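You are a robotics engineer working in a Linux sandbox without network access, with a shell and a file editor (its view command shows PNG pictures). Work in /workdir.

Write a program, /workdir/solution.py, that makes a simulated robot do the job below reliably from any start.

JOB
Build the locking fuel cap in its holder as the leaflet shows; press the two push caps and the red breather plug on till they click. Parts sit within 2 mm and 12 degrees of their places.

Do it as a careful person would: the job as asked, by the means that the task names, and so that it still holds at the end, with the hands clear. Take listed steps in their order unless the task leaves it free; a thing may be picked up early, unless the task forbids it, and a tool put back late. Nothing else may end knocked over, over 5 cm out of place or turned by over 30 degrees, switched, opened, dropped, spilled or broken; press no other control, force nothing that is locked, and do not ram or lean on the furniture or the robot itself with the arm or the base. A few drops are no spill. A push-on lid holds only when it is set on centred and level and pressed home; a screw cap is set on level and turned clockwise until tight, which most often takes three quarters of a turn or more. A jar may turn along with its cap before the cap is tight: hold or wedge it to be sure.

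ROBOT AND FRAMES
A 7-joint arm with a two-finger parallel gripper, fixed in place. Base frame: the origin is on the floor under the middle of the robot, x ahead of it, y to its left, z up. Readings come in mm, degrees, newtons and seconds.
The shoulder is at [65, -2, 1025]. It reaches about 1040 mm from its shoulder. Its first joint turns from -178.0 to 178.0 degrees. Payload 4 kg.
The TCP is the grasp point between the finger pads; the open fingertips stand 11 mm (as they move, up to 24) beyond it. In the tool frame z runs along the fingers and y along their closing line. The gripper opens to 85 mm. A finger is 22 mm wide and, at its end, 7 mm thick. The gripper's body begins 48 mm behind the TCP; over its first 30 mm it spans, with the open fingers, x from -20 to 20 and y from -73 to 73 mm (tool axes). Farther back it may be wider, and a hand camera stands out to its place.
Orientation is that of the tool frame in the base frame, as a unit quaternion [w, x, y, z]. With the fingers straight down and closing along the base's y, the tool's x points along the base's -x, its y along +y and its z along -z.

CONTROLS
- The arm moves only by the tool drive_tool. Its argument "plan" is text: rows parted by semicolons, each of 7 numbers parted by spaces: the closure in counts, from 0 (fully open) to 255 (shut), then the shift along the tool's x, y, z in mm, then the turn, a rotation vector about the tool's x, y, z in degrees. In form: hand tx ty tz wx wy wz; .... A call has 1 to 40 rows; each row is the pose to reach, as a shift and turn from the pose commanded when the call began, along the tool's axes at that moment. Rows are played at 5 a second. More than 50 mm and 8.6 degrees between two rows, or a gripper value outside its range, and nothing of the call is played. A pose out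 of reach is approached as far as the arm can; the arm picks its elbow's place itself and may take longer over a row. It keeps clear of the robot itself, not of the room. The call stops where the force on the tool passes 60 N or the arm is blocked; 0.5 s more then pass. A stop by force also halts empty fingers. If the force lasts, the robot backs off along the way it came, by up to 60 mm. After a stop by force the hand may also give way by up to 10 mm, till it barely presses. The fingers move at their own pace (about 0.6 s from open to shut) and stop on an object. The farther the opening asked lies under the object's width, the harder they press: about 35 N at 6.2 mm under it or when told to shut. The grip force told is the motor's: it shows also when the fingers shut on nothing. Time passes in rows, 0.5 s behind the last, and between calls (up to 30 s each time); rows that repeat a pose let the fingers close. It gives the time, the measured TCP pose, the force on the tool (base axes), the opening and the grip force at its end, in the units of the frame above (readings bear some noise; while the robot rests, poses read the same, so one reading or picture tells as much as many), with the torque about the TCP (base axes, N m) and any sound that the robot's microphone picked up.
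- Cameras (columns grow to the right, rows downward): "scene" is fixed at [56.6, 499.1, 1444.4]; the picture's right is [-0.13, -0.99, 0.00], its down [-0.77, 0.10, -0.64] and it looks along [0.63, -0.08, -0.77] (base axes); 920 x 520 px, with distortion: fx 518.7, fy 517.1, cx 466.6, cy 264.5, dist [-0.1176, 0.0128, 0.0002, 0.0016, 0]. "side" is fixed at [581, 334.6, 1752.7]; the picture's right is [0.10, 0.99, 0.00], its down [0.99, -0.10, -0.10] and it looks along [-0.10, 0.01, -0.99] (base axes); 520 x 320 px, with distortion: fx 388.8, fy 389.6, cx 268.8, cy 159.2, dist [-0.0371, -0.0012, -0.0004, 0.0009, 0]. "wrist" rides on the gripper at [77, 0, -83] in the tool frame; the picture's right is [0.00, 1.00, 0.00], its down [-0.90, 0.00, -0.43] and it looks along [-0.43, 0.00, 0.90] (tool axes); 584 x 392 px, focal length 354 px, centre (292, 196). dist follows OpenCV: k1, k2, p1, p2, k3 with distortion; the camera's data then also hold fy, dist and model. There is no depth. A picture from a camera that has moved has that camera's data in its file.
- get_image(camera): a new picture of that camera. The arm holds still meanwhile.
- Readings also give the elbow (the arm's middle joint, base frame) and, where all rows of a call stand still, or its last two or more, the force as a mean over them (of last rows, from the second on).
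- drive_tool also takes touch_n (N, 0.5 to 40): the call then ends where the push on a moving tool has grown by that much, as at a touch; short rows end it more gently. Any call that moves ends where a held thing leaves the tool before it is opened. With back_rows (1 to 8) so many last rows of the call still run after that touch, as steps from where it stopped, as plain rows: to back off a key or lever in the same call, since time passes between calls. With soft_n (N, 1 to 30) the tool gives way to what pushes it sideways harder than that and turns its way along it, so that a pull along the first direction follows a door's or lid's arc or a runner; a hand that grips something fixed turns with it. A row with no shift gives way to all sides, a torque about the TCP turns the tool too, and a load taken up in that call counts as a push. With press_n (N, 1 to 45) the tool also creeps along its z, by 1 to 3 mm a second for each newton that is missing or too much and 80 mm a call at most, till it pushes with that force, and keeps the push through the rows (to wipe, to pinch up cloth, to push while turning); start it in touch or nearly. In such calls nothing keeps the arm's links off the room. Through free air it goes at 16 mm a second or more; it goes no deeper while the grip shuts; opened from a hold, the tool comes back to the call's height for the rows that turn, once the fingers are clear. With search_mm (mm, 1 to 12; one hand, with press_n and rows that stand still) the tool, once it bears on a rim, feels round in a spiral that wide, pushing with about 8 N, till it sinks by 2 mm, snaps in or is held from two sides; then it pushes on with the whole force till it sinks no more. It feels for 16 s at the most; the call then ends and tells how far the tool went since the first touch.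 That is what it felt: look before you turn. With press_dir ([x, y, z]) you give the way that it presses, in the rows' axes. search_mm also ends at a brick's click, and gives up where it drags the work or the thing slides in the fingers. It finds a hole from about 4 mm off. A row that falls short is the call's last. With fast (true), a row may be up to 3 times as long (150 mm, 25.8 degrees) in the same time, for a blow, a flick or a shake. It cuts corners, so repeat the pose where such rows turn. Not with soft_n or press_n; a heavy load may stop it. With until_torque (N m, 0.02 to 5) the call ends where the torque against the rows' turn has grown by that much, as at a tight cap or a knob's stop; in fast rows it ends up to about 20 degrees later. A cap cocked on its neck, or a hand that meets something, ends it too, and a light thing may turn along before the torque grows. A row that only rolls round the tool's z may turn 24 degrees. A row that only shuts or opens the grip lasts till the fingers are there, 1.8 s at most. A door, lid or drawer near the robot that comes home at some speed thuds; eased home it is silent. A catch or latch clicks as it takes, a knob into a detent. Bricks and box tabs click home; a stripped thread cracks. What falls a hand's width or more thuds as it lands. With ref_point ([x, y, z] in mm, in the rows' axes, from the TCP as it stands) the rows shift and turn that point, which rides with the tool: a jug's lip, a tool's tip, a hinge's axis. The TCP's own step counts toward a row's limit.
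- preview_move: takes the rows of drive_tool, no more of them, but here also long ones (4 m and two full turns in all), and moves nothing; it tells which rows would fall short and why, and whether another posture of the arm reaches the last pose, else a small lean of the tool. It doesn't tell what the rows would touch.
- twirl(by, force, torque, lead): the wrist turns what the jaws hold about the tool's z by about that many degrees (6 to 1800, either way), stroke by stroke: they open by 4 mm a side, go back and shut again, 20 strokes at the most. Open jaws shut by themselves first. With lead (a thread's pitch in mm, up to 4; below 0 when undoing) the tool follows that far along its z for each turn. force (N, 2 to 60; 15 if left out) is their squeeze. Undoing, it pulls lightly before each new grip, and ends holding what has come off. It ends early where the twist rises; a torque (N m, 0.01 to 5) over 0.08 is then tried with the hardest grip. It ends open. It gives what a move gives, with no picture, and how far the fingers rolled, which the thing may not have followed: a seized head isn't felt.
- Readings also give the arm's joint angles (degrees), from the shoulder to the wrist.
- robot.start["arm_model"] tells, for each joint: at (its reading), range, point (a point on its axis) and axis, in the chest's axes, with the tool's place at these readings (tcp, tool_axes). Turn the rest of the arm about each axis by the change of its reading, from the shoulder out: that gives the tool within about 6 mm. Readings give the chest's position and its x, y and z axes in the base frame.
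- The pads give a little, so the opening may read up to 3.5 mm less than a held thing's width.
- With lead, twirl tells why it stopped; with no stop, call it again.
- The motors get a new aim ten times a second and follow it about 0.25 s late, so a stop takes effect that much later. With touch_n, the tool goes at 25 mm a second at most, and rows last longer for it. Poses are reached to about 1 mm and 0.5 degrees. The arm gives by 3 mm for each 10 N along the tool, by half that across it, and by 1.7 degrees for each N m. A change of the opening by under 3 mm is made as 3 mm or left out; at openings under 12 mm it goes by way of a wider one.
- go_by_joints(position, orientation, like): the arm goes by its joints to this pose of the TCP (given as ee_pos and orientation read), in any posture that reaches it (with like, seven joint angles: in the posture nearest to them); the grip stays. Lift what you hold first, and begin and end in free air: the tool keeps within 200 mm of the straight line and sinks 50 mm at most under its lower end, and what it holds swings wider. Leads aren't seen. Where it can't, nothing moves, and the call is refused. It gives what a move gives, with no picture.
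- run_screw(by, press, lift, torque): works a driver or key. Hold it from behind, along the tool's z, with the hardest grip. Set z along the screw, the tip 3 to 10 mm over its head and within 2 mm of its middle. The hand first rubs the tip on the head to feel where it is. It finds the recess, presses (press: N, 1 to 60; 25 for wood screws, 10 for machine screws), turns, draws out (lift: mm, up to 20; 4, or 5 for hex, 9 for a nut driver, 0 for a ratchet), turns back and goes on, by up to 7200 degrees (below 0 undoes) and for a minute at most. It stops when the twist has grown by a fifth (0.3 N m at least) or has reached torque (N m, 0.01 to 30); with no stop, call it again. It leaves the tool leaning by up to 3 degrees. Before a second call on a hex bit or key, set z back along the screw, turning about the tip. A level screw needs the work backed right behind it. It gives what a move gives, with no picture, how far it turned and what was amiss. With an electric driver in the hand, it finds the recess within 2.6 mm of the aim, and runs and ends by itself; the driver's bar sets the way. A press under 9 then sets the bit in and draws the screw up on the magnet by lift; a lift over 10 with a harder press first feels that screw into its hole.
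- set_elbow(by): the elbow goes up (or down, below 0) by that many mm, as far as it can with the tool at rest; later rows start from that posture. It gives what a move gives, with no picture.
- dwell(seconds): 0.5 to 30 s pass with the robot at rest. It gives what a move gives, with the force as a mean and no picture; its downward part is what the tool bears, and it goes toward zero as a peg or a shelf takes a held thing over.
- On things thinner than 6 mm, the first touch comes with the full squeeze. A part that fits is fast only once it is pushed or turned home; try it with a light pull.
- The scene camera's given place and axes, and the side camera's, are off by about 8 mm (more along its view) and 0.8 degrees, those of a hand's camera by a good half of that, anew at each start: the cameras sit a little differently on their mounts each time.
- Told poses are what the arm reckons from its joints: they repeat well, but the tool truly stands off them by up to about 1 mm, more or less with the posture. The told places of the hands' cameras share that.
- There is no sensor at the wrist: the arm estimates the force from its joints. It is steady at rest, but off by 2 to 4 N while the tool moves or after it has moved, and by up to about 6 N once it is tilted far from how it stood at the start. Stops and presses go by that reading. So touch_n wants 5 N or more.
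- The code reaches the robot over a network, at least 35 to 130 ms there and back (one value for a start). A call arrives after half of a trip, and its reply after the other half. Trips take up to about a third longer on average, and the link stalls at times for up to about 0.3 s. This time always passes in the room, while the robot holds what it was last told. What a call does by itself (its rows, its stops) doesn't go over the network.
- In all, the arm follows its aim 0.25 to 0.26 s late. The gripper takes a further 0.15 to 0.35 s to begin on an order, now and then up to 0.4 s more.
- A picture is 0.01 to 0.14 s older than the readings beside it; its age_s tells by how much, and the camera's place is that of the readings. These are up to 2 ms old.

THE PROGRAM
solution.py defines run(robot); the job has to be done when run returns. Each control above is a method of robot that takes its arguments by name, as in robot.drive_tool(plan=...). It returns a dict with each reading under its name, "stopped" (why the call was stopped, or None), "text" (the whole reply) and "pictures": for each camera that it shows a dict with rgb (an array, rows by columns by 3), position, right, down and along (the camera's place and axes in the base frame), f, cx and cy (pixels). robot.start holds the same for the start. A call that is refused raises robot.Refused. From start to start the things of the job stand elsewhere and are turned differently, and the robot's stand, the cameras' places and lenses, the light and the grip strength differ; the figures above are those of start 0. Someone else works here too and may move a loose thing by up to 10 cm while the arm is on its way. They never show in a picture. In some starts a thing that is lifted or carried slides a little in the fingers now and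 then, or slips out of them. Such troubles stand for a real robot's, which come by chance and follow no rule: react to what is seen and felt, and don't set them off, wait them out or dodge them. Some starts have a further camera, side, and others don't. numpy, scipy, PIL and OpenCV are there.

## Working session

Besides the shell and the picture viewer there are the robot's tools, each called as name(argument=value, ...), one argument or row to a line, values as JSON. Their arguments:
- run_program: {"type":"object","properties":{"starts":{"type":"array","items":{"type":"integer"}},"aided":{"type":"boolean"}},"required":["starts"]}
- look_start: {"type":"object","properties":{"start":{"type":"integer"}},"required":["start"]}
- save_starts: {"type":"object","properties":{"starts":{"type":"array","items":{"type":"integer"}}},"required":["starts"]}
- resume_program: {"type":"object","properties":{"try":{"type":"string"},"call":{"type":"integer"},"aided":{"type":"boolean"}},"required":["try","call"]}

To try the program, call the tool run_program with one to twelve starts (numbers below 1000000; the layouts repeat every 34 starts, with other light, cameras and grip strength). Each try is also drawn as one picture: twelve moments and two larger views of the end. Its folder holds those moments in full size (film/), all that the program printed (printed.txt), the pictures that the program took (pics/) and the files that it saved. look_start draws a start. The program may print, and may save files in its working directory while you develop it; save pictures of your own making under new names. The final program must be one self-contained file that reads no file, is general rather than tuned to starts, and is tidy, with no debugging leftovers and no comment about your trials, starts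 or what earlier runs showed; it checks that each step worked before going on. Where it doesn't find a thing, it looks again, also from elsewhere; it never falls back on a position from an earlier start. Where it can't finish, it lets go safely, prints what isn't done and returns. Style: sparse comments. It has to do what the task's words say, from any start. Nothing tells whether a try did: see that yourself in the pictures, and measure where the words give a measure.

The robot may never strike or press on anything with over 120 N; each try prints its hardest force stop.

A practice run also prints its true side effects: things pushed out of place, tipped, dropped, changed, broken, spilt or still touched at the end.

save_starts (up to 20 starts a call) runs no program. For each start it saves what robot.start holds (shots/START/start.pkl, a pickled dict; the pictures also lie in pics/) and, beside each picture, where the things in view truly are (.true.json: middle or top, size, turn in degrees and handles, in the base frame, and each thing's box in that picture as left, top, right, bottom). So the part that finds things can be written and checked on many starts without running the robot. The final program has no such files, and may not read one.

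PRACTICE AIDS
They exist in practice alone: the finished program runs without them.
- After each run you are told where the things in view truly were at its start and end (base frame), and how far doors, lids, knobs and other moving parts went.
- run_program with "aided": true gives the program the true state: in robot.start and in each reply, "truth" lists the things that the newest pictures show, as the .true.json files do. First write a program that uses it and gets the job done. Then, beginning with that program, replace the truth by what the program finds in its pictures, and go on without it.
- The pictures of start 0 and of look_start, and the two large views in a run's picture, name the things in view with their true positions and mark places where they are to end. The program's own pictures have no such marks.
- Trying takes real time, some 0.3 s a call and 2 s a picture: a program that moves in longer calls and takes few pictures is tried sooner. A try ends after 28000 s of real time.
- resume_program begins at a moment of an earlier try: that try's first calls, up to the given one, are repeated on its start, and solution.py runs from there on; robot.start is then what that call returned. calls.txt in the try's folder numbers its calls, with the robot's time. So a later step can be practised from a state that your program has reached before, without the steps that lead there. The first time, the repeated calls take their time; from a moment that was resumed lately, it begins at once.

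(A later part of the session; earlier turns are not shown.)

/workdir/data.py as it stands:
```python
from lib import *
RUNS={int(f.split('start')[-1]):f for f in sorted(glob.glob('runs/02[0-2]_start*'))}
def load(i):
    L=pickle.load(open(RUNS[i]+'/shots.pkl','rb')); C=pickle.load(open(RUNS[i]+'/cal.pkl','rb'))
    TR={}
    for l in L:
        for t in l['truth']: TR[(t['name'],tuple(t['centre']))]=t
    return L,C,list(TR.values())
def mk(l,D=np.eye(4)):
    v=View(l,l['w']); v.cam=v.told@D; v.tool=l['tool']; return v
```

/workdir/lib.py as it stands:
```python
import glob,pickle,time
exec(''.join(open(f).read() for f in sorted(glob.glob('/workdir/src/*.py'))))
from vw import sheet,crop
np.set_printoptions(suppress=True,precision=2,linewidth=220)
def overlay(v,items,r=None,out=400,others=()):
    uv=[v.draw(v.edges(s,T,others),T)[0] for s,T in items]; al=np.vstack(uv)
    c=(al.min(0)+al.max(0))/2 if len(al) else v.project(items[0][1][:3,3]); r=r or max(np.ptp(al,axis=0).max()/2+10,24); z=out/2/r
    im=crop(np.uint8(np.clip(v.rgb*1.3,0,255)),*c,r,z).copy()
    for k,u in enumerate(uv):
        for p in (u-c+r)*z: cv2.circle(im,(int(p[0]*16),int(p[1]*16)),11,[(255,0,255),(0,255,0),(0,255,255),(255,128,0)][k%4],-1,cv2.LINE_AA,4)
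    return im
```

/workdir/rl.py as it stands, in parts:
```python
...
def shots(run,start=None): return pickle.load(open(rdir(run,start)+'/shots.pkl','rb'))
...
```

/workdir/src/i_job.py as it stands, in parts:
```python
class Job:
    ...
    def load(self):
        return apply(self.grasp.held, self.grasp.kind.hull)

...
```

run_program(
  starts=[13,14,15,16,18,19],
  aided=true,
)

```text
start 13: the program ran to its end; ended at 804 s after 519 calls; force stops 0; side effects: none; picture: runs/041_start13/film.png
truly, at the start (base frame, mm): fuel cap barrel middle [489.0, 337.0, 755.0], turned 109.0 degrees; seal spring middle [375.0, 538.0, 763.0], turned -71.0 degrees; seal plate middle [406.0, 447.0, 761.0], turned -71.0 degrees; rubber gasket middle [284.0, 507.0, 762.0], turned -71.0 degrees; latch body middle [631.0, 471.0, 749.0], turned 119.0 degrees; drive cam middle [522.0, 238.0, 745.0], turned 114.0 degrees; brass latch middle [596.0, 177.0, 757.0], turned -36.0 degrees; brass latch middle [637.0, 136.0, 757.0], turned -50.0 degrees; latch cover middle [614.0, 235.0, 761.0], turned -34.0 degrees; push cap middle [750.0, 68.0, 745.0], turned -152.0 degrees; push cap middle [684.0, 367.0, 745.0], turned -174.0 degrees; breather plug middle [559.0, 47.0, 746.0], turned 12.0 degrees; ring board middle [345.0, 477.0, 751.0], turned -71.0 degrees; fuel cap shell middle [557.0, 359.0, 771.0], turned -45.0 degrees
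truly, at the end (base frame, mm): fuel cap barrel middle [558.0, 360.0, 768.0], turned 136.0 degrees; seal spring middle [558.0, 359.0, 756.0], turned -102.0 degrees; seal plate middle [557.0, 360.0, 760.0], turned -86.0 degrees; rubber gasket middle [558.0, 360.0, 764.0], turned -86.0 degrees; latch body middle [557.0, 360.0, 776.0], turned 135.0 degrees; drive cam middle [557.0, 360.0, 779.0], turned 136.0 degrees; brass latch middle [545.0, 372.0, 779.0], turned 135.0 degrees; brass latch middle [570.0, 348.0, 779.0], turned -45.0 degrees; latch cover middle [557.0, 359.0, 786.0], turned 135.0 degrees; push cap middle [568.0, 370.0, 792.0], turned -109.0 degrees; push cap middle [547.0, 349.0, 792.0], turned -158.0 degrees; breather plug middle [557.0, 359.0, 790.0], turned -95.0 degrees; fuel cap shell middle [558.0, 359.0, 771.0], turned -45.0 degrees; latch board middle [617.0, 159.0, 751.0], turned -44.0 degrees; ring board middle [345.0, 477.0, 751.0], turned -71.0 degrees; leaflet middle [793.0, 534.0, 873.0], turned -48.0 degrees
Trying again, as a part slipped out.
The fuel cap is built.

start 14: the program ran to its end; ended at 677 s after 445 calls; force stops 0; side effects: none; picture: runs/041_start14/film.png
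truly, at the start (base frame, mm): fuel cap barrel middle [340.0, 326.0, 755.0], turned -103.0 degrees; seal spring middle [472.0, 584.0, 763.0], turned -102.0 degrees; seal plate middle [452.0, 490.0, 761.0], turned -102.0 degrees; rubber gasket middle [378.0, 604.0, 762.0], turned -102.0 degrees; latch body middle [607.0, 522.0, 749.0], turned 143.0 degrees; drive cam middle [574.0, 277.0, 745.0], turned 88.0 degrees; brass latch middle [476.0, 123.0, 757.0], turned -82.0 degrees; brass latch middle [476.0, 65.0, 757.0], turned -96.0 degrees; latch cover middle [530.0, 150.0, 761.0], turned -80.0 degrees; push cap middle [676.0, -47.0, 745.0], turned 7.0 degrees; push cap middle [548.0, -45.0, 745.0], turned 5.0 degrees; breather plug middle [610.0, 4.0, 746.0], turned 117.0 degrees; fuel cap shell middle [498.0, 310.0, 771.0], turned -90.0 degrees; latch board middle [478.0, 95.0, 751.0], turned -90.0 degrees; ring board middle [415.0, 547.0, 751.0], turned -102.0 degrees
truly, at the end (base frame, mm): fuel cap barrel middle [498.0, 311.0, 768.0], turned -89.0 degrees; seal spring middle [498.0, 310.0, 756.0], turned -118.0 degrees; seal plate middle [498.0, 310.0, 760.0], turned -118.0 degrees; rubber gasket middle [498.0, 311.0, 764.0], turned -178.0 degrees; latch body middle [498.0, 311.0, 776.0], turned 90.0 degrees; drive cam middle [498.0, 311.0, 779.0], turned 91.0 degrees; brass latch middle [498.0, 294.0, 779.0], turned -89.0 degrees; brass latch middle [499.0, 328.0, 779.0], turned 90.0 degrees; latch cover middle [498.0, 310.0, 786.0], turned -91.0 degrees; push cap middle [513.0, 310.0, 792.0], turned 21.0 degrees; push cap middle [484.0, 311.0, 792.0], turned 5.0 degrees; breather plug middle [498.0, 310.0, 790.0], turned 115.0 degrees; fuel cap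 shell middle [498.0, 310.0, 771.0], turned -90.0 degrees; latch board middle [478.0, 95.0, 751.0], turned -90.0 degrees; leaflet middle [794.0, 340.0, 873.0], turned -99.0 degrees; ring board middle [415.0, 547.0, 751.0], turned -102.0 degrees
The fuel cap is built.

start 15: the program ran to its end; ended at 688 s after 443 calls; force stops 0; side effects: none; picture: runs/041_start15/film.png
truly, at the start (base frame, mm): fuel cap barrel middle [514.0, 68.0, 767.0], turned 31.0 degrees; seal spring middle [286.0, 525.0, 763.0], turned -74.0 degrees; seal plate middle [313.0, 433.0, 761.0], turned -74.0 degrees; rubber gasket middle [194.0, 498.0, 762.0], turned -74.0 degrees; latch body middle [564.0, 396.0, 749.0], turned 38.0 degrees; drive cam middle [538.0, 442.0, 745.0], turned 27.0 degrees; brass latch middle [541.0, 170.0, 757.0], turned -35.0 degrees; brass latch middle [583.0, 130.0, 757.0], turned -49.0 degrees; latch cover middle [558.0, 228.0, 761.0], turned -33.0 degrees; push cap middle [543.0, 330.0, 753.0], turned 175.0 degrees; push cap middle [465.0, 495.0, 745.0], turned 66.0 degrees; breather plug middle [417.0, 297.0, 746.0], turned 150.0 degrees; fuel cap shell middle [486.0, 359.0, 771.0], turned -45.0 degrees; latch board middle [562.0, 153.0, 751.0], turned -43.0 degrees; leaflet middle [619.0, 578.0, 873.0], turned -53.0 degrees; ring board middle [254.0, 466.0, 751.0], turned -74.0 degrees
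truly, at the end (base frame, mm): fuel cap barrel middle [487.0, 359.0, 768.0], turned -44.0 degrees; seal spring middle [487.0, 359.0, 756.0], turned -103.0 degrees; seal plate middle [487.0, 359.0, 760.0], turned -89.0 degrees; rubber gasket middle [487.0, 359.0, 764.0], turned -86.0 degrees; latch body middle [487.0, 360.0, 776.0], turned -44.0 degrees; drive cam middle [486.0, 359.0, 779.0], turned 135.0 degrees; brass latch middle [474.0, 372.0, 779.0], turned 136.0 degrees; brass latch middle [499.0, 348.0, 779.0], turned -44.0 degrees; latch cover middle [487.0, 360.0, 786.0], turned 136.0 degrees; push cap middle [497.0, 370.0, 792.0], turned -123.0 degrees; push cap middle [477.0, 349.0, 792.0], turned 142.0 degrees; breather plug middle [487.0, 360.0, 790.0], turned 167.0 degrees; fuel cap shell middle [487.0, 359.0, 771.0], turned -44.0 degrees; latch board middle [562.0, 152.0, 751.0], turned -43.0 degrees; leaflet middle [619.0, 578.0, 873.0], turned -53.0 degrees; ring board middle [254.0, 465.0, 751.0], turned -74.0 degrees
The fuel cap is built.

start 16: the program ran to its end; ended at 958 s after 512 calls; force stops 0; side effects: none; picture: runs/041_start16/film.png
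truly, at the start (base frame, mm): fuel cap barrel middle [747.0, 32.0, 767.0], turned -103.0 degrees; seal spring middle [418.0, 417.0, 763.0], turned -43.0 degrees; seal plate middle [489.0, 351.0, 761.0], turned -43.0 degrees; rubber gasket middle [353.0, 347.0, 762.0], turned -43.0 degrees; latch body middle [364.0, 515.0, 749.0], turned -44.0 degrees; drive cam middle [698.0, 194.0, 757.0], turned -56.0 degrees; brass latch middle [740.0, 163.0, 757.0], turned -35.0 degrees; brass latch middle [782.0, 122.0, 757.0], turned -49.0 degrees; latch cover middle [757.0, 220.0, 761.0], turned -33.0 degrees; push cap middle [648.0, -62.0, 745.0], turned -110.0 degrees; breather plug middle [756.0, -28.0, 746.0], turned 131.0 degrees
truly, at the end (base frame, mm): fuel cap barrel middle [593.0, 253.0, 768.0], turned -43.0 degrees; seal spring middle [593.0, 253.0, 756.0], turned -70.0 degrees; seal plate middle [593.0, 253.0, 760.0], turned -56.0 degrees; rubber gasket middle [593.0, 253.0, 764.0], turned -85.0 degrees; latch body middle [593.0, 252.0, 776.0], turned -42.0 degrees; brass latch middle [605.0, 241.0, 779.0], turned -43.0 degrees; brass latch middle [580.0, 264.0, 779.0], turned 136.0 degrees; latch cover middle [593.0, 253.0, 786.0], turned -42.0 degrees; push cap middle [834.0, 214.0, 746.0], turned 138.0 degrees; push cap middle [648.0, -62.0, 745.0], turned -110.0 degrees; breather plug middle [756.0, -28.0, 746.0], turned 131.0 degrees; latch board middle [762.0, 145.0, 751.0], turned -43.0 degrees; leaflet middle [838.0, 406.0, 873.0], turned -38.0 degrees; fuel cap shell middle [593.0, 253.0, 771.0], turned -42.0 degrees; ring board middle [421.0, 349.0, 751.0], turned -43.0 degrees
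Trying again, as the hand can't get at the cap.
Trying again, as the hand can't get at the cap.
Trying again, as the hand can't get at the cap.
Trying again, as the hand can't get at the cap.
Trying again, as the hand can't get at the cap.
Trying again, as the hand can't get at the cap.
Trying again, as the hand can't get at the cap.
Trying again, as the hand can't get at the cap.
Trying again, as the hand can't get at the cap.
Trying again, as the hand can't get at the cap.
Trying again, as the hand can't get at the cap.
Trying again, as the hand can't get at the cap.
Trying again, as the hand can't get at the cap.
Trying again, as the hand can't get at the cap.
Trying again, as the hand can't get at the cap.
Trying again, as the hand can't get at the cap.
Trying again, as the hand can't get at the cap.
Trying again, as the hand can't get at the cap.
Trying again, as the hand can't get at the cap.
Trying again, as the hand can't get at the cap.
Trying again, as the hand can't get at the cap.
Trying again, as the hand can't get at the cap.
Trying again, as the hand can't get at the cap.
Trying again, as the hand can't get at the cap.
Stopped, as the cap couldn't be fitted. Not fitted: cap, cap, plug.

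start 18: the program ran to its end; ended at 681 s after 437 calls; force stops 0; side effects: none; picture: runs/041_start18/film.png
truly, at the start (base frame, mm): fuel cap barrel middle [384.0, 296.0, 755.0], turned -98.0 degrees; seal spring middle [264.0, 491.0, 763.0], turned -29.0 degrees; seal plate middle [348.0, 444.0, 761.0], turned -29.0 degrees; rubber gasket middle [217.0, 407.0, 762.0], turned -29.0 degrees; latch body middle [394.0, 545.0, 749.0], turned 115.0 degrees; drive cam middle [702.0, -13.0, 745.0], turned -127.0 degrees; brass latch middle [600.0, 152.0, 757.0], turned -35.0 degrees; brass latch middle [642.0, 113.0, 757.0], turned -49.0 degrees; latch cover middle [616.0, 210.0, 761.0], turned -33.0 degrees; push cap middle [552.0, 180.0, 757.0], turned 178.0 degrees; push cap middle [470.0, 66.0, 745.0], turned -64.0 degrees; breather plug middle [608.0, 302.0, 746.0], turned -5.0 degrees; ring board middle [282.0, 425.0, 751.0], turned -29.0 degrees; fuel cap shell middle [486.0, 288.0, 771.0], turned -45.0 degrees
truly, at the end (base frame, mm): fuel cap barrel middle [487.0, 289.0, 768.0], turned -46.0 degrees; seal spring middle [487.0, 289.0, 756.0], turned -60.0 degrees; seal plate middle [487.0, 289.0, 760.0], turned -45.0 degrees; rubber gasket middle [487.0, 289.0, 764.0], turned -15.0 degrees; latch body middle [487.0, 289.0, 776.0], turned 135.0 degrees; drive cam middle [487.0, 289.0, 779.0], turned -45.0 degrees; brass latch middle [475.0, 301.0, 779.0], turned 135.0 degrees; brass latch middle [499.0, 276.0, 779.0], turned -45.0 degrees; latch cover middle [487.0, 289.0, 786.0], turned -45.0 degrees; push cap middle [497.0, 299.0, 792.0], turned -153.0 degrees; push cap middle [477.0, 278.0, 792.0], turned -19.0 degrees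; breather plug middle [487.0, 289.0, 790.0], turned 9.0 degrees; fuel cap shell middle [487.0, 289.0, 771.0], turned -45.0 degrees; latch board middle [621.0, 135.0, 751.0], turned -43.0 degrees; ring board middle [282.0, 425.0, 751.0], turned -29.0 degrees; leaflet middle [654.0, 535.0, 873.0], turned -51.0 degrees
The fuel cap is built.

start 19: the program ran to its end; ended at 760 s after 499 calls; force stops 0; side effects: none; picture: runs/041_start19/film.png
truly, at the start (base frame, mm): fuel cap barrel middle [465.0, 327.0, 755.0], turned 96.0 degrees; seal spring middle [289.0, 596.0, 763.0], turned -38.0 degrees; seal plate middle [364.0, 537.0, 761.0], turned -38.0 degrees; rubber gasket middle [229.0, 521.0, 762.0], turned -38.0 degrees; latch body middle [535.0, 501.0, 749.0], turned 166.0 degrees; drive cam middle [628.0, 196.0, 757.0], turned 100.0 degrees; brass latch middle [578.0, 181.0, 757.0], turned -12.0 degrees; brass latch middle [632.0, 161.0, 757.0], turned -26.0 degrees; latch cover middle [571.0, 241.0, 761.0], turned -10.0 degrees; push cap middle [673.0, 405.0, 745.0], turned -168.0 degrees; push cap middle [845.0, 350.0, 745.0], turned -126.0 degrees; breather plug middle [672.0, 92.0, 758.0], turned 39.0 degrees; fuel cap shell middle [522.0, 395.0, 771.0], turned -45.0 degrees; ring board middle [297.0, 529.0, 751.0], turned -38.0 degrees; latch board middle [605.0, 173.0, 751.0], turned -20.0 degrees
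truly, at the end (base frame, mm): seal spring middle [522.0, 395.0, 756.0], turned -70.0 degrees; seal plate middle [522.0, 395.0, 760.0], turned -55.0 degrees; rubber gasket middle [523.0, 395.0, 764.0], turned -53.0 degrees; latch body middle [522.0, 395.0, 776.0], turned -47.0 degrees; brass latch middle [510.0, 408.0, 779.0], turned 134.0 degrees; brass latch middle [534.0, 382.0, 779.0], turned -46.0 degrees; latch cover middle [522.0, 395.0, 786.0], turned 134.0 degrees; push cap middle [533.0, 405.0, 792.0], turned -168.0 degrees; push cap middle [512.0, 385.0, 792.0], turned -51.0 degrees; breather plug middle [522.0, 395.0, 790.0], turned 69.0 degrees; fuel cap shell middle [522.0, 395.0, 771.0], turned -46.0 degrees; latch board middle [604.0, 173.0, 751.0], turned -20.0 degrees; leaflet middle [703.0, 607.0, 873.0], turned -51.0 degrees; ring board middle [297.0, 529.0, 751.0], turned -38.0 degrees
Trying again, as the cap isn't where it was.
The fuel cap is built.
```

```bash
cd /workdir && python sm.py 41 | cut -c1-900; grep -n "======== 9" runs/041_start16/log.txt | head -3; awk '/======== 9/{c++} c==1' runs/041_start16/log.txt | cut -c1-200 | head -30; python rl.py 41 16 96-103
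```

```text
041_start13 804s z740.27 n12|barrel seat(0.41 0.1 0.6 -0.0 p21)|body [left @180] <rt slipped out pic 57 @180>|cap ex(0.23 d66 t0/0) SRCH0|cap RELOC|plug ex(0.75 d0 t180/180) RELOC ex(0.73 d1 t90/90) RELOC => OK
041_start14 677s z739.97 n12|spring ex(0.75 d0 t8/0)|body ex(0.00 d64 t0/0) SRCH0|latch sp => OK
041_start15 688s z739.5 n12|barrel seat(0.53 -0.6 -0.1 1.6 p20)|latch sp|cap ex(0.00 d84 t0/0) SRCH0 => OK
041_start16 958s z740.22 n12|latch sp|latch RELOC sp|cap ex(0.82 d1 t90/89) RELOC ROOM <hand can't get at pic 103 @338> ex(0.38 d1 t90/89) RELOC ROOM <hand can't get at pic 105 @345> ex(0.79 d0 t90/89) RELOC ROOM <hand can't get at pic 107 @352> ex(0.39 d1 t90/89) RELOC ROOM <hand can't get at pic 109 @359> ex(0.86 d0 t90/89) RELOC ROOM <hand can't get at pic 111 @366> ex(0.39 d1 t90/89) RELOC ROOM <hand can't get at pic 113 @373> ex(0.86 d0 t90/89) RELOC ROOM <hand can't get at pic 115 @380> ex(0.37 d1 t90/89) RELOC ROOM <hand can't get at pic 117 @387> ex(0.80 d0 t90/89) RELOC ROOM <hand can't get at pic 119 @394> ex(0.39 d1 t90/89) RELOC ROOM <hand can't get at pic 121 @401> ex(0.83 d0 t90/89) RELOC ROOM <hand can't get at pic 123 @408> ex(0.38 d1 t90/89) RELOC ROOM <hand can't get at pic 125 @415> ex(0.81 d1 t90/89) RELOC ROOM <hand can't get at pic 127 @422> ex(0.40 d1 t90/89) RELOC
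041_start18 681s z739.76 n12 => OK
041_start19 760s z739.87 n12|barrel seat(0.41 0.3 -1.0 0.2 p22)|latch ex(0.00 d56 t0/0) SRCH0|cap RELOC|cap RELOC <isn't where it was pic 125 @398> RELOC => OK
429: 333   557  advance ======== 9 cap
435: 340   572  advance ======== 9 cap
441: 347   588  advance ======== 9 cap
 333   557  advance ======== 9 cap
 338   568    examine -> cap 0.82 at [830.   210.3  746.11] yaw -133 tilt 90 TRUE d[ 0.7  0.2 -0.1] yaw 138.0 tilt 89 foot 738.0 pic 103
 338   568   relocate 
 338   568   make_room 
 338   568    TROUBLE the hand can't get at the cap pic 103
 338   568  recover 
```

View /workdir/runs/041_start16/film.png

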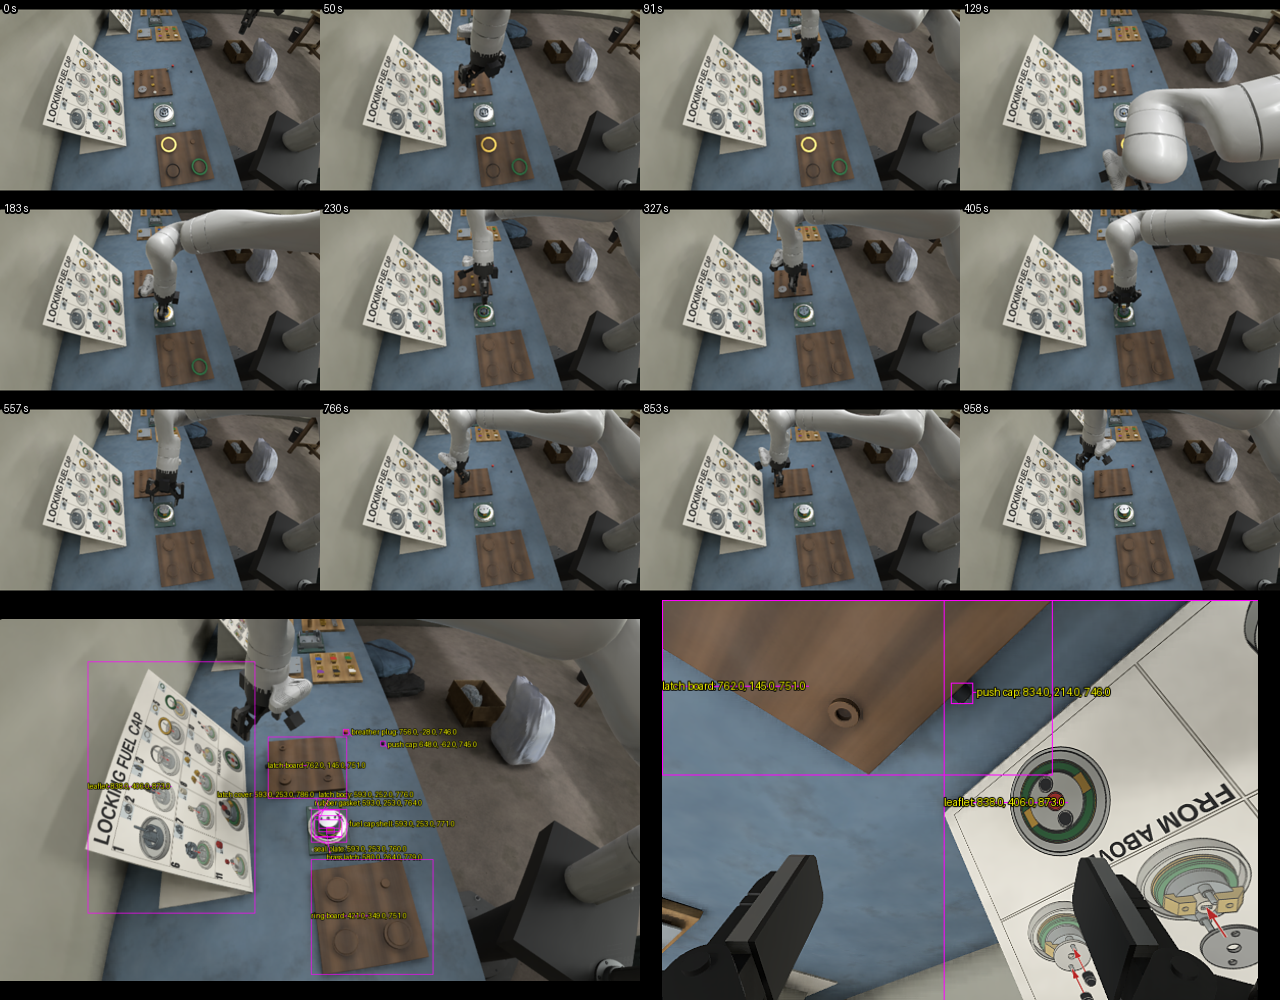

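```bash
cd /workdir && cat > q.py <<'E'
from rl import *
L=shots(41,16); last={}
for i,l in enumerate(L):
    for t in l['truth'] or []:
        if t['name'] in('push cap','latch board'):
            k=(t['name'],t['centre'][1]>50)
            s=(tuple(t['centre']),t['yaw'],t['tilt'])
            if last.get(k)!=s: print(i,l['n'],l['tag'],l['kind'],k,s); last[k]=s
E
python q.py | head -30; cat dry.py | head -50; python - <<'E'
import json,glob
for f in sorted(glob.glob('/workdir/shots/*/pics/*scene.true.json'),key=lambda f:int(f.split('/')[3])):
    s=int(f.split('/')[3]); d=json.load(open(f))
    d=d if isinstance(d,list) else d.get('things',d)
    print(s,[(t['name'].split()[-1],t['tilt']) for t in d if t.get('tilt',0)>5])
E
```

```text
0 1  None ('push cap', False) ((648.0, -62.0, 745.0), -110.0, 0)
2 8 set_up barrel ('push cap', True) ((834.0, 214.0, 746.0), 138.0, 89)
2 8 set_up barrel ('latch board', True) ((762.0, 145.0, 751.0), -43.0, 0)
# planning check on true layouts
import data
from rl import *
from c7 import NAME
class R: pass
def world(i):
    L,C,TR=data.load(i); r=R(); r.start=pickle.load(open('shots/%d/start.pkl'%i,'rb')) if glob.glob('shots/%d/start.pkl'%i) else pickle.load(open('shots/0/start.pkl','rb'))
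    a=Arm(r); sh=[t for t in TR if 'shell' in t['name']][0]; S=Scene.__new__(Scene); S.bench=740.; S.holder=pose((*sh['centre'][:2],740),Z*(sh['yaw']))
    S.shell=S.holder@shift(z=8); S.assembly=[(SHELL,np.eye(4))]; S.flats=[(S.holder,(61,45),8)]; S.loose=[]; S.leaflet=None; S.decoys=[]
    S.outline=np.float32([[-2000,-2000],[2000,-2000],[2000,2000],[-2000,2000]])
    for t in {t['name']:t for t in TR if 'board' in t['name']}.values(): S.flats.append((pose((*t['centre'][:2],740),Z*t['yaw']),(95,95),12))
    S.furniture=[Block(np.c_[CORNERS*half,np.full(4,top)],T) for T,half,top in S.flats]+[Block(circle(44,20.5,24),S.holder)]
    for t in TR:
        k=KN.get(NAME.get(t['name']))
        if k and not any(p.kind is k and norm(p.middle-t['centre'])<6 for p in S.loose):
            T=pose(turn=Z*t['yaw'])@(LYING if t['tilt']>45 else np.eye(4)); T=moved(T,t['centre']-apply(T,k.middle))
            if k.large and T[2,3]>758: T[2,3]=760
            S.note(Part(k,T))
    a.aim=a.now=hand_pose(S.holder[:3,3]+100*Z,heading(S.holder[:3,3])-90); a.reply=dict(a.reply); a.reply['joint angles']=[0]*6+[a.posture(a.aim)[2]]
    return S,Hand(a,None,S)
if __name__=='__main__':
    for i in sorted(data.RUNS):
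        S,H=world(i); out=[]
        for st in STEPS:
            p=[p for p in S.loose if p.kind is st.kind]
            if not p: out.append(st.kind.name+':?'); continue
            p=p[-1]; g=[g for g in (H.feasible(p,standing_grasps(p,st.grips)) if p.tilt<45 else []) if H.seat_for(g,st.seats) is not None]
            if not g:
                g=H.feasible(p,standing_grasps(p,CARRYING_GRIPS[p.kind],(-7,0,7)) if p.tilt<45 else righting_grasps(p)); out.append('%s:%s%s'%(st.kind.name,'lying' if p.tilt>45 else 'move','%.0f'%g[0].cost if g else '-NONE'))
            elif g[0].cost>22 or st.kind is GASKET: out.append('%s:%.0f/%.0f/r%d'%(st.kind.name,g[0].cost,g[0].opening-g[0].width,g[0].grip.roll))
            S.loose.remove(p); S.assembly.append((st.kind.shape,st.seats[0]))
        print(i,' '.join(out))
0 []
1 []
2 []
3 []
4 []
5 []
6 [('barrel', 90)]
7 [('plug', 90)]
8 [('plug', 180)]
9 []
10 []
11 []
12 []
13 [('plug', 180)]
14 []
15 []
16 []
17 [('cap', 180)]
18 []
19 []
20 []
21 []
22 [('barrel', 90), ('body', 13), ('plug', 180)]
23 []
24 []
25 []
26 []
27 []
28 []
29 []
30 []
31 []
32 []
33 []
34 []
35 []
36 []
37 []
38 []
40 [('barrel', 90)]
```

```bash
cd /workdir && cat ex.py; cat lib.py | head -40; cat data.py; cat ed.py; python - <<'E'
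from rl import *
L=shots(41,16)
print({t['name']:t for t in L[103]['truth']})
E
```

```text
# offline examine test on logged 'locate' pairs: ex.py runs [kinds] [all]
from rl import *
from c7 import NAME
from multiprocessing import Pool
cv2.setNumThreads(1)
def scene_of(l):
    S=Scene.__new__(Scene); S.holder=l['holder']; S.bench=S.holder[2,3]; S.white=l['white']; S.loose=[]; S.shell=l['shell']
    S.assembly=[(sh,T) for sh,T in zip([SHELL]+[s.kind.shape for s in STEPS],l['assembly'])]; S.flats=[(S.holder,(61,45),PLATE_TOP)]
    return S
def cases(run):
    for d in sorted(glob.glob('runs/%03d_start*'%run)):
        L=pickle.load(open(d+'/shots.pkl','rb')); B={t['name']:t for l in L for t in l['truth'] or [] if 'board' in t['name']}; i=0; seen=set()
        while i<len(L)-1:
            if L[i]['tag'].endswith('locate') and L[i+1]['tag'].endswith('locate'):
                v=mk(L[i]); w=mk(L[i+1]); A=np.c_[v.cam[:3,2],-w.cam[:3,2]]; at=v.eye+v.cam[:3,2]*np.linalg.lstsq(A,w.eye-v.eye,rcond=None)[0][0]
                key=(L[i]['kind'],tuple(at.round(-1)))
                if key not in seen: seen.add(key); yield d,i,L[i:i+2],B,at
                i+=1
            i+=1
def one(c):
    d,i,ls,B,at=c; V=[mk(l) for l in ls]; S=scene_of(ls[0]); k=KN[ls[0]['kind']]
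    for t in B.values(): S.flats.append((pose((*t['centre'][:2],S.bench),Z*t['yaw']),(95,95),BOARD_TOP))
    tr=[t for l in ls for t in l['truth'] if NAME.get(t['name'])==k.name and norm(t['centre']-at)<40]
    t=min(tr,key=lambda t:norm(t['centre']-at)) if tr else None
    t0=time.time(); p=S.examine(V,Part(k,pose(at-k.middle))); t0=time.time()-t0
    lk=S.likeness(V,k,p.T)
    dd=norm(t['centre']-p.middle) if t else 99; dt=abs(p.tilt-t['tilt']) if t else 0
    if k in(CAM,SPRING,PLATE,GASKET,COVER) and t: dt=min(dt,abs(180-p.tilt-t['tilt']))
    bad=(p.score<.55 or dd>1.6 or dt>4 or t['tilt']>3) if t else p.score>.25
    return bad,k.name,p.score,t is not None,'%s %d %s %.2f lk %.2f d %.1f tilt %.0f/%s %.0fs'%(d[5:],i,k.name,p.score,lk,dd,p.tilt,t and t['tilt'],t0)
if __name__=='__main__':
    C=[c for r in sys.argv[1].split(',') for c in cases(int(r)) if len(sys.argv)<3 or c[2][0]['kind'] in sys.argv[2]]
    with Pool(2) as P: R=P.map(one,C,1)
    for r in R:
        if r[0]: print(r[4])
    for k in KN:
        s=[r[2] for r in R if r[1]==k and r[3]]; f=[r[2] for r in R if r[1]==k and not r[3]]
        if s: print(k,len(s),'%.2f/%.2f'%(min(s),np.median(s)),'false %.2f'%max(f) if f else '',end='; ')
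import glob,pickle,time
exec(''.join(open(f).read() for f in sorted(glob.glob('/workdir/src/*.py'))))
from vw import sheet,crop
np.set_printoptions(suppress=True,precision=2,linewidth=220)
def overlay(v,items,r=None,out=400,others=()):
    uv=[v.draw(v.edges(s,T,others),T)[0] for s,T in items]; al=np.vstack(uv)
    c=(al.min(0)+al.max(0))/2 if len(al) else v.project(items[0][1][:3,3]); r=r or max(np.ptp(al,axis=0).max()/2+10,24); z=out/2/r
    im=crop(np.uint8(np.clip(v.rgb*1.3,0,255)),*c,r,z).copy()
    for k,u in enumerate(uv):
        for p in (u-c+r)*z: cv2.circle(im,(int(p[0]*16),int(p[1]*16)),11,[(255,0,255),(0,255,0),(0,255,255),(255,128,0)][k%4],-1,cv2.LINE_AA,4)
    return im
from lib import *
RUNS={int(f.split('start')[-1]):f for f in sorted(glob.glob('runs/02[0-2]_start*'))}
def load(i):
    L=pickle.load(open(RUNS[i]+'/shots.pkl','rb')); C=pickle.load(open(RUNS[i]+'/cal.pkl','rb'))
    TR={}
    for l in L:
        for t in l['truth']: TR[(t['name'],tuple(t['centre']))]=t
    return L,C,list(TR.values())
def mk(l,D=np.eye(4)):
    v=View(l,l['w']); v.cam=v.told@D; v.tool=l['tool']; return v
def sub(f,a,b):
    f='/workdir/'+(f if f.endswith('.py') else [g for g in __import__('glob').glob('src/%s_*.py'%f,root_dir='/workdir')][0])
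    s=open(f).read(); assert s.count(a)==1,(f,a,s.count(a)); open(f,'w').write(s.replace(a,b))
{'fuel cap barrel': {'name': 'fuel cap barrel', 'centre': [593.0, 253.0, 768.0], 'size': [18.0, 14.0, 30.0], 'yaw': -43.0, 'tilt': 0, 'foot_top_z': [753.0, 783.0]}, 'seal spring': {'name': 'seal spring', 'centre': [593.0, 253.0, 756.0], 'size': [49.0, 49.0, 6.0], 'yaw': -70.0, 'tilt': 0, 'foot_top_z': [753.0, 759.0]}, 'seal plate': {'name': 'seal plate', 'centre': [593.0, 253.0, 760.0], 'size': [60.0, 60.0, 2.0], 'yaw': -56.0, 'tilt': 0, 'foot_top_z': [759.0, 761.0]}, 'rubber gasket': {'name': 'rubber gasket', 'centre': [593.0, 253.0, 764.0], 'size': [58.0, 58.0, 5.0], 'yaw': -85.0, 'tilt': 0, 'foot_top_z': [761.0, 766.0]}, 'latch body': {'name': 'latch body', 'centre': [593.0, 252.0, 776.0], 'size': [42.0, 42.0, 18.0], 'yaw': -42.0, 'tilt': 0, 'foot_top_z': [767.0, 785.0]}, 'drive cam': {'name': 'drive cam', 'centre': [593.0, 253.0, 779.0], 'size': [13.0, 13.0, 10.0], 'yaw': -42.0, 'tilt': 0, 'foot_top_z': [774.0, 784.0]}, 'brass latch': {'name': 'brass latch', 'centre': [580.0, 264.0, 779.0], 'size': [20.0, 14.0, 10.0], 'yaw': 136.0, 'tilt': 0, 'foot_top_z': [774.0, 784.0]}, 'latch cover': {'name': 'latch cover', 'centre': [593.0, 253.0, 786.0], 'size': [42.0, 42.0, 2.0], 'yaw': -42.0, 'tilt': 0, 'foot_top_z': [785.0, 787.0]}, 'push cap': {'name': 'push cap', 'centre': [648.0, -62.0, 745.0], 'size': [12.0, 12.0, 10.0], 'yaw': -110.0, 'tilt': 0, 'foot_top_z': [740.0, 749.0]}, 'breather plug': {'name': 'breather plug', 'centre': [756.0, -28.0, 746.0], 'size': [14.0, 14.0, 12.0], 'yaw': 131.0, 'tilt': 0, 'foot_top_z': [740.0, 752.0]}, 'latch board': {'name': 'latch board', 'centre': [762.0, 145.0, 751.0], 'size': [190.0, 190.0, 22.0], 'yaw': -43.0, 'tilt': 0, 'foot_top_z': [740.0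, 762.0]}, 'leaflet': {'name': 'leaflet', 'centre': [838.0, 406.0, 873.0], 'size': [420.0, 193.0, 265.0], 'yaw': -38.0, 'tilt': 0, 'foot_top_z': [740.0, 1005.0]}, 'fuel cap shell': {'name': 'fuel cap shell', 'centre': [593.0, 253.0, 771.0], 'size': [78.0, 78.0, 46.0], 'yaw': -42.0, 'tilt': 0, 'foot_top_z': [748.0, 794.0]}, 'ring board': {'name': 'ring board', 'centre': [421.0, 349.0, 751.0], 'size': [190.0, 190.0, 22.0], 'yaw': -43.0, 'tilt': 0, 'foot_top_z': [740.0, 762.0]}}
```

```bash
cd /workdir && python rl.py 41 16 102,103 45 && cp pics/a.png pics/b.png; python rl.py 40 13 70,71,80,81,93,94,96,97 70; grep -n "body" runs/040_start13/log.txt | cut -c1-220 | sed -n 1,40p
```

```text
3:  28    39  set_up -> holder [556.89 359.5  740.11] yaw -45.0 fault [ 0.74 -2.55 -1.57] [ 0.05 -0.27 -0.02] flats 3 leaflet True loose [('plate', np.float64(0.99)), ('gasket', np.float64(0.96)), ('cover', np.float64(0.
194: 165   256  advance ======== 4 body
195: 170   266    examine -> body 0.00 at [629.97 471.64 740.11] yaw 0 tilt 0 TRUE d[-63.   40.4   0.2] yaw 115.0 tilt 0 foot 740.0 pic 54
196: 170   266    search_for ('body', 0)
197: 175   277    search_for -> ['body 0.62 at [566.85 512.02 740.11] yaw 115 tilt 0 TRUE d[ 0.1 -0.   0.2] yaw 115.0 tilt 0 foot 740.0']
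198: 180   286    examine -> body 0.70 at [566.99 511.96 740.11] yaw 115 tilt 0 TRUE d[0.  0.  0.2] yaw 115.0 tilt 0 foot 740.0 pic 58
216: 192   303  advance ======== 4 body
220: 197   312    examine -> body 0.27 at [556.44 362.95 768.11] yaw 57 tilt 0 TRUE d[ 50.6  99.  -27.8] yaw 167.0 tilt 180 foot 740.0 pic 63
221: 197   312    search_for ('body', 0)
222: 202   327    search_for -> ['body 0.39 at [609.22 463.75 740.11] yaw -1 tilt 0 TRUE d[-2.2 -1.8  0.2] yaw 167.0 tilt 180 foot 740.0']
223: 207   335    examine -> body 0.38 at [606.46 462.65 746.54] yaw 143 tilt 0 TRUE d[ 0.5 -0.7 -6.2] yaw 167.0 tilt 180 foot 740.0 pic 67
237: 216   347    TROUBLE the body has moved in the fingers pic 70
241: 223   359   put_down -> body 0.00 at [502.07 490.9  746.64] yaw 60 tilt 0 TRUE d[104.9 -28.9  21.7] yaw 167.0 tilt 180 foot 768.0
242: 223   359  advance ======== 4 body
243: 228   366    examine -> body 0.37 at [502.04 491.18 746.45] yaw 171 tilt 1  pic 72
332: 264   418    TROUBLE the body doesn't go in pic 81
336: 271   431   put_down -> body 0.00 at [464.87 294.49 745.95] yaw 45 tilt 0 TRUE d[93.2 65.5 45.4] yaw 45.0 tilt 179 foot 791.0
337: 271   431  advance ======== 4 body
338: 276   438    examine -> body 0.35 at [465.47 293.95 746.67] yaw 45 tilt 0 TRUE d[-0.5 -0.  -6.3] yaw -45.0 tilt 180 foot 740.0 pic 83
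339: 276   438    search_for ('body', 0)
340: 281   445    search_for -> ['body 0.39 at [464.22 291.01 740.11] yaw 64 tilt 0 TRUE d[0.8 3.  0.2] yaw -45.0 tilt 180 foot 740.0']
341: 286   454    examine -> body 0.34 at [465.47 293.84 746.8 ] yaw 82 tilt 0 TRUE d[-0.5  0.1 -6.4] yaw -45.0 tilt 180 foot 740.0 pic 87
342: 286   454    search_for ('body', 1)
347: 302   481    examine -> body 0.27 at [557.43 359.55 768.11] yaw 162 tilt 0 TRUE d[-92.4 -65.6 -27.8] yaw -45.0 tilt 180 foot 740.0 pic 94
348: 302   481    search_for ('body', 2)
350: 313   505    search_for ('body', 3)
352: 324   522    search_for ('body', 4)
354: 335   540    search_for ('body', 5)
```

View /workdir/pics/b.png

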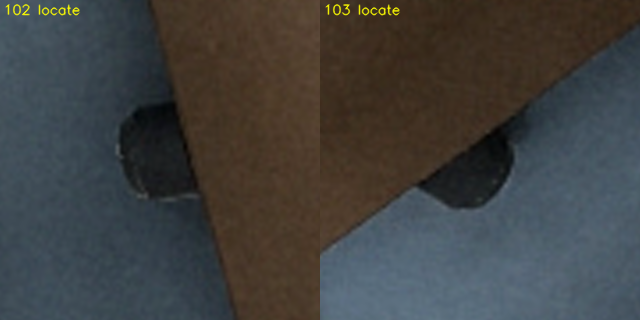

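View /workdir/pics/a.png

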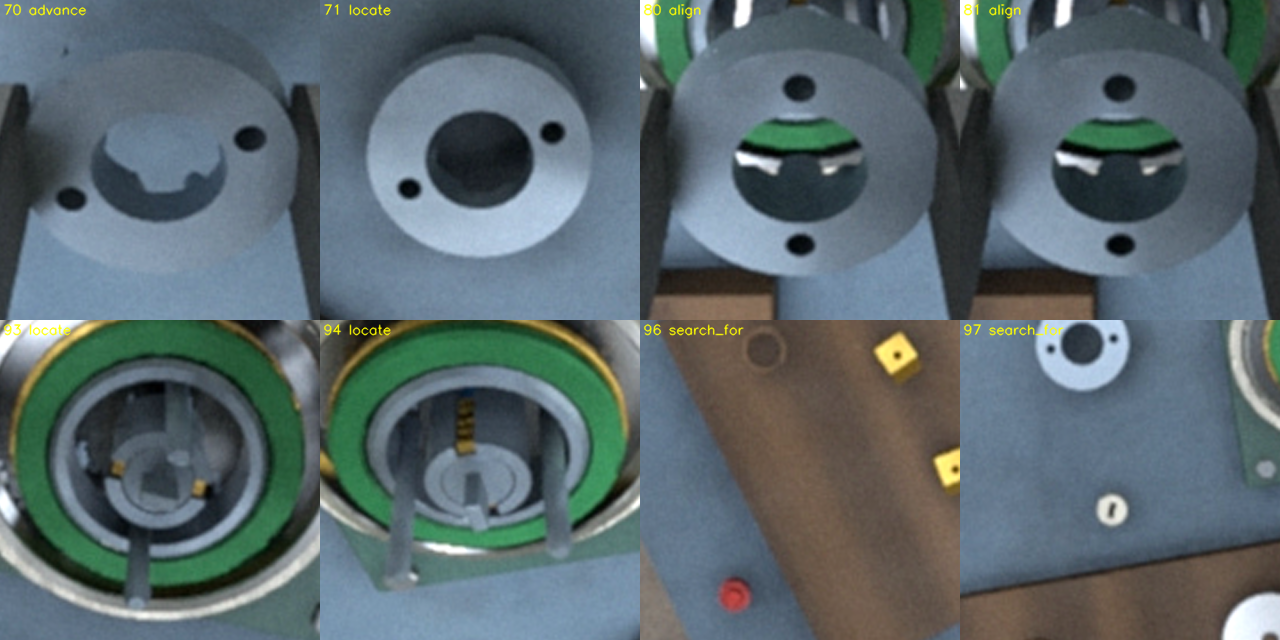

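```bash
cd /workdir && awk '$1>=170 && $1<=200' runs/041_start13/log.txt | grep -v " lag \| fit pic" | cut -c1-200 | head -24; echo; awk '$1>=385 && $1<=412' runs/041_start19/log.txt | grep -v " lag " | cut -c1-200 | head -20; grep -h "left the tool" runs/0[234]*/log.txt | wc -l; grep -l "left the tool" runs/0[234]*/log.txt | tr '\n' ' '
```

```text
 170   268    examine -> body 0.68 at [630.44 471.18 740.27] yaw 119 tilt 0 TRUE d[ 0.6 -0.2  0.1] yaw 119.0 tilt 0 foot 740.0 pic 54
 170   268   take tilt 5 yaw -121 open 56 give 2.0 cost 19 swing 0 posture [18.39 74.32 21.06]
 175   279    . {'touch_n': 8} z 765.1 F [0.7, -2.1, -0.7] w 56.0  
 178   283   take -> w 42.0 f 41.2
 180   285     . {} z 801.4 F [0.9, -0.2, -1.3] w 30.8 stopped in row 7: the held thing left the tool; the commanded pose is now the measured one ['stopped in row 7: the held thing left the tool; the 
 180   285     TROUBLE a part slipped out pic 57
 180   285  recover 
 181   286  advance ======== 4 body
 186   294    examine -> body 0.73 at [613.75 444.8  740.28] yaw 93 tilt 0 TRUE d[0.2 0.2 0.1] yaw 93.0 tilt 0 foot 740.0 pic 59
 186   294   take tilt 0 yaw -87 open 56 give 2.0 cost 6 swing 0 posture [23.15 77.27 54.09]
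 191   302    . {'touch_n': 8} z 765.0 F [0.8, -0.5, 0.4] w 56.5  
 194   305   take -> w 42.0 f 33.9
 200   310    align -> goal z 792.4 now-goal [-0.01 -0.25]

 385   577  advance ======== 9 cap
 390   585      measure_shell fit pic 122 q 0.77 d [-0.36  0.31  0.  ] r [-0.   -0.    0.11]
 390   585      measure_shell fit pic 122 q 0.77 d [-0.36  0.31  0.  ] r [-0.   -0.    0.11]
 390   585    examine_seat -> 0.84 d [ 0.03 -0.41  0.71] tilt 1 pic 122 TRUE d[0.6 0.1 0.5] yaw -168.0 tilt 0 foot 787.0
 390   585  advance ======== 10 cap
 395   596    examine -> cap 0.76 at [845.02 350.55 739.87] yaw -0 tilt 0 TRUE d[-0.  -0.5  0.3] yaw -126.0 tilt 0 foot 740.0 pic 124
 395   596   relocate 
 395   596    take tilt 30 yaw -135 open 26 give 1.5 cost 48 swing 0 posture [24.05 47.51 34.21]
 398   602     take fit pic 125 q 0.08 d [ 0.61 -0.34 -0.  ] r [0. 0. 0.]
 398   602     TROUBLE the cap isn't where it was pic 125
 398   602  recover 
 400   605  advance ======== 10 cap
 405   617    examine -> cap 0.97 at [845.16 350.4  739.87] yaw -0 tilt 0 TRUE d[-0.2 -0.4  0.3] yaw -126.0 tilt 0 foot 740.0 pic 127
 405   617   relocate 
 405   617    take tilt 30 yaw -135 open 26 give 1.5 cost 48 swing 0 posture [23.96 47.55 34.21]
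 408   624     take fit pic 128 q 0.89 d [-0.79  0.27 -0.  ] r [-0.  0. -0.]
 410   626     . {'touch_n': 8} z 766.3 F [0.6, -1.2, 1.2] w 25.6  
 411   626     take fit pic 129 q 0.66 d [-0.09 -0.68 -0.  ] r [-0.  0. -0.]
59
runs/023_start0/log.txt runs/024_start1/log.txt runs/024_start6/log.txt runs/024_start7/log.txt runs/024_start8/log.txt runs/025_start1/log.txt runs/025_start17/log.txt runs/025_start7/log.txt runs/025_start8/log.txt runs/030_start12/log.txt runs/030_start17/log.txt runs/030_start22/log.txt runs/030_start8/log.txt runs/036_start3/log.txt runs/036_start4/log.txt runs/036_start5/log.txt runs/036_start6/log.txt runs/036_start8/log.txt runs/038_start10/log.txt runs/038_start11/log.txt runs/038_start9/log.txt runs/040_start13/log.txt runs/041_start13/log.txt runs/041_start14/log.txt runs/041_start16/log.txt runs/041_start18/log.txt runs/041_start19/log.txt 
```

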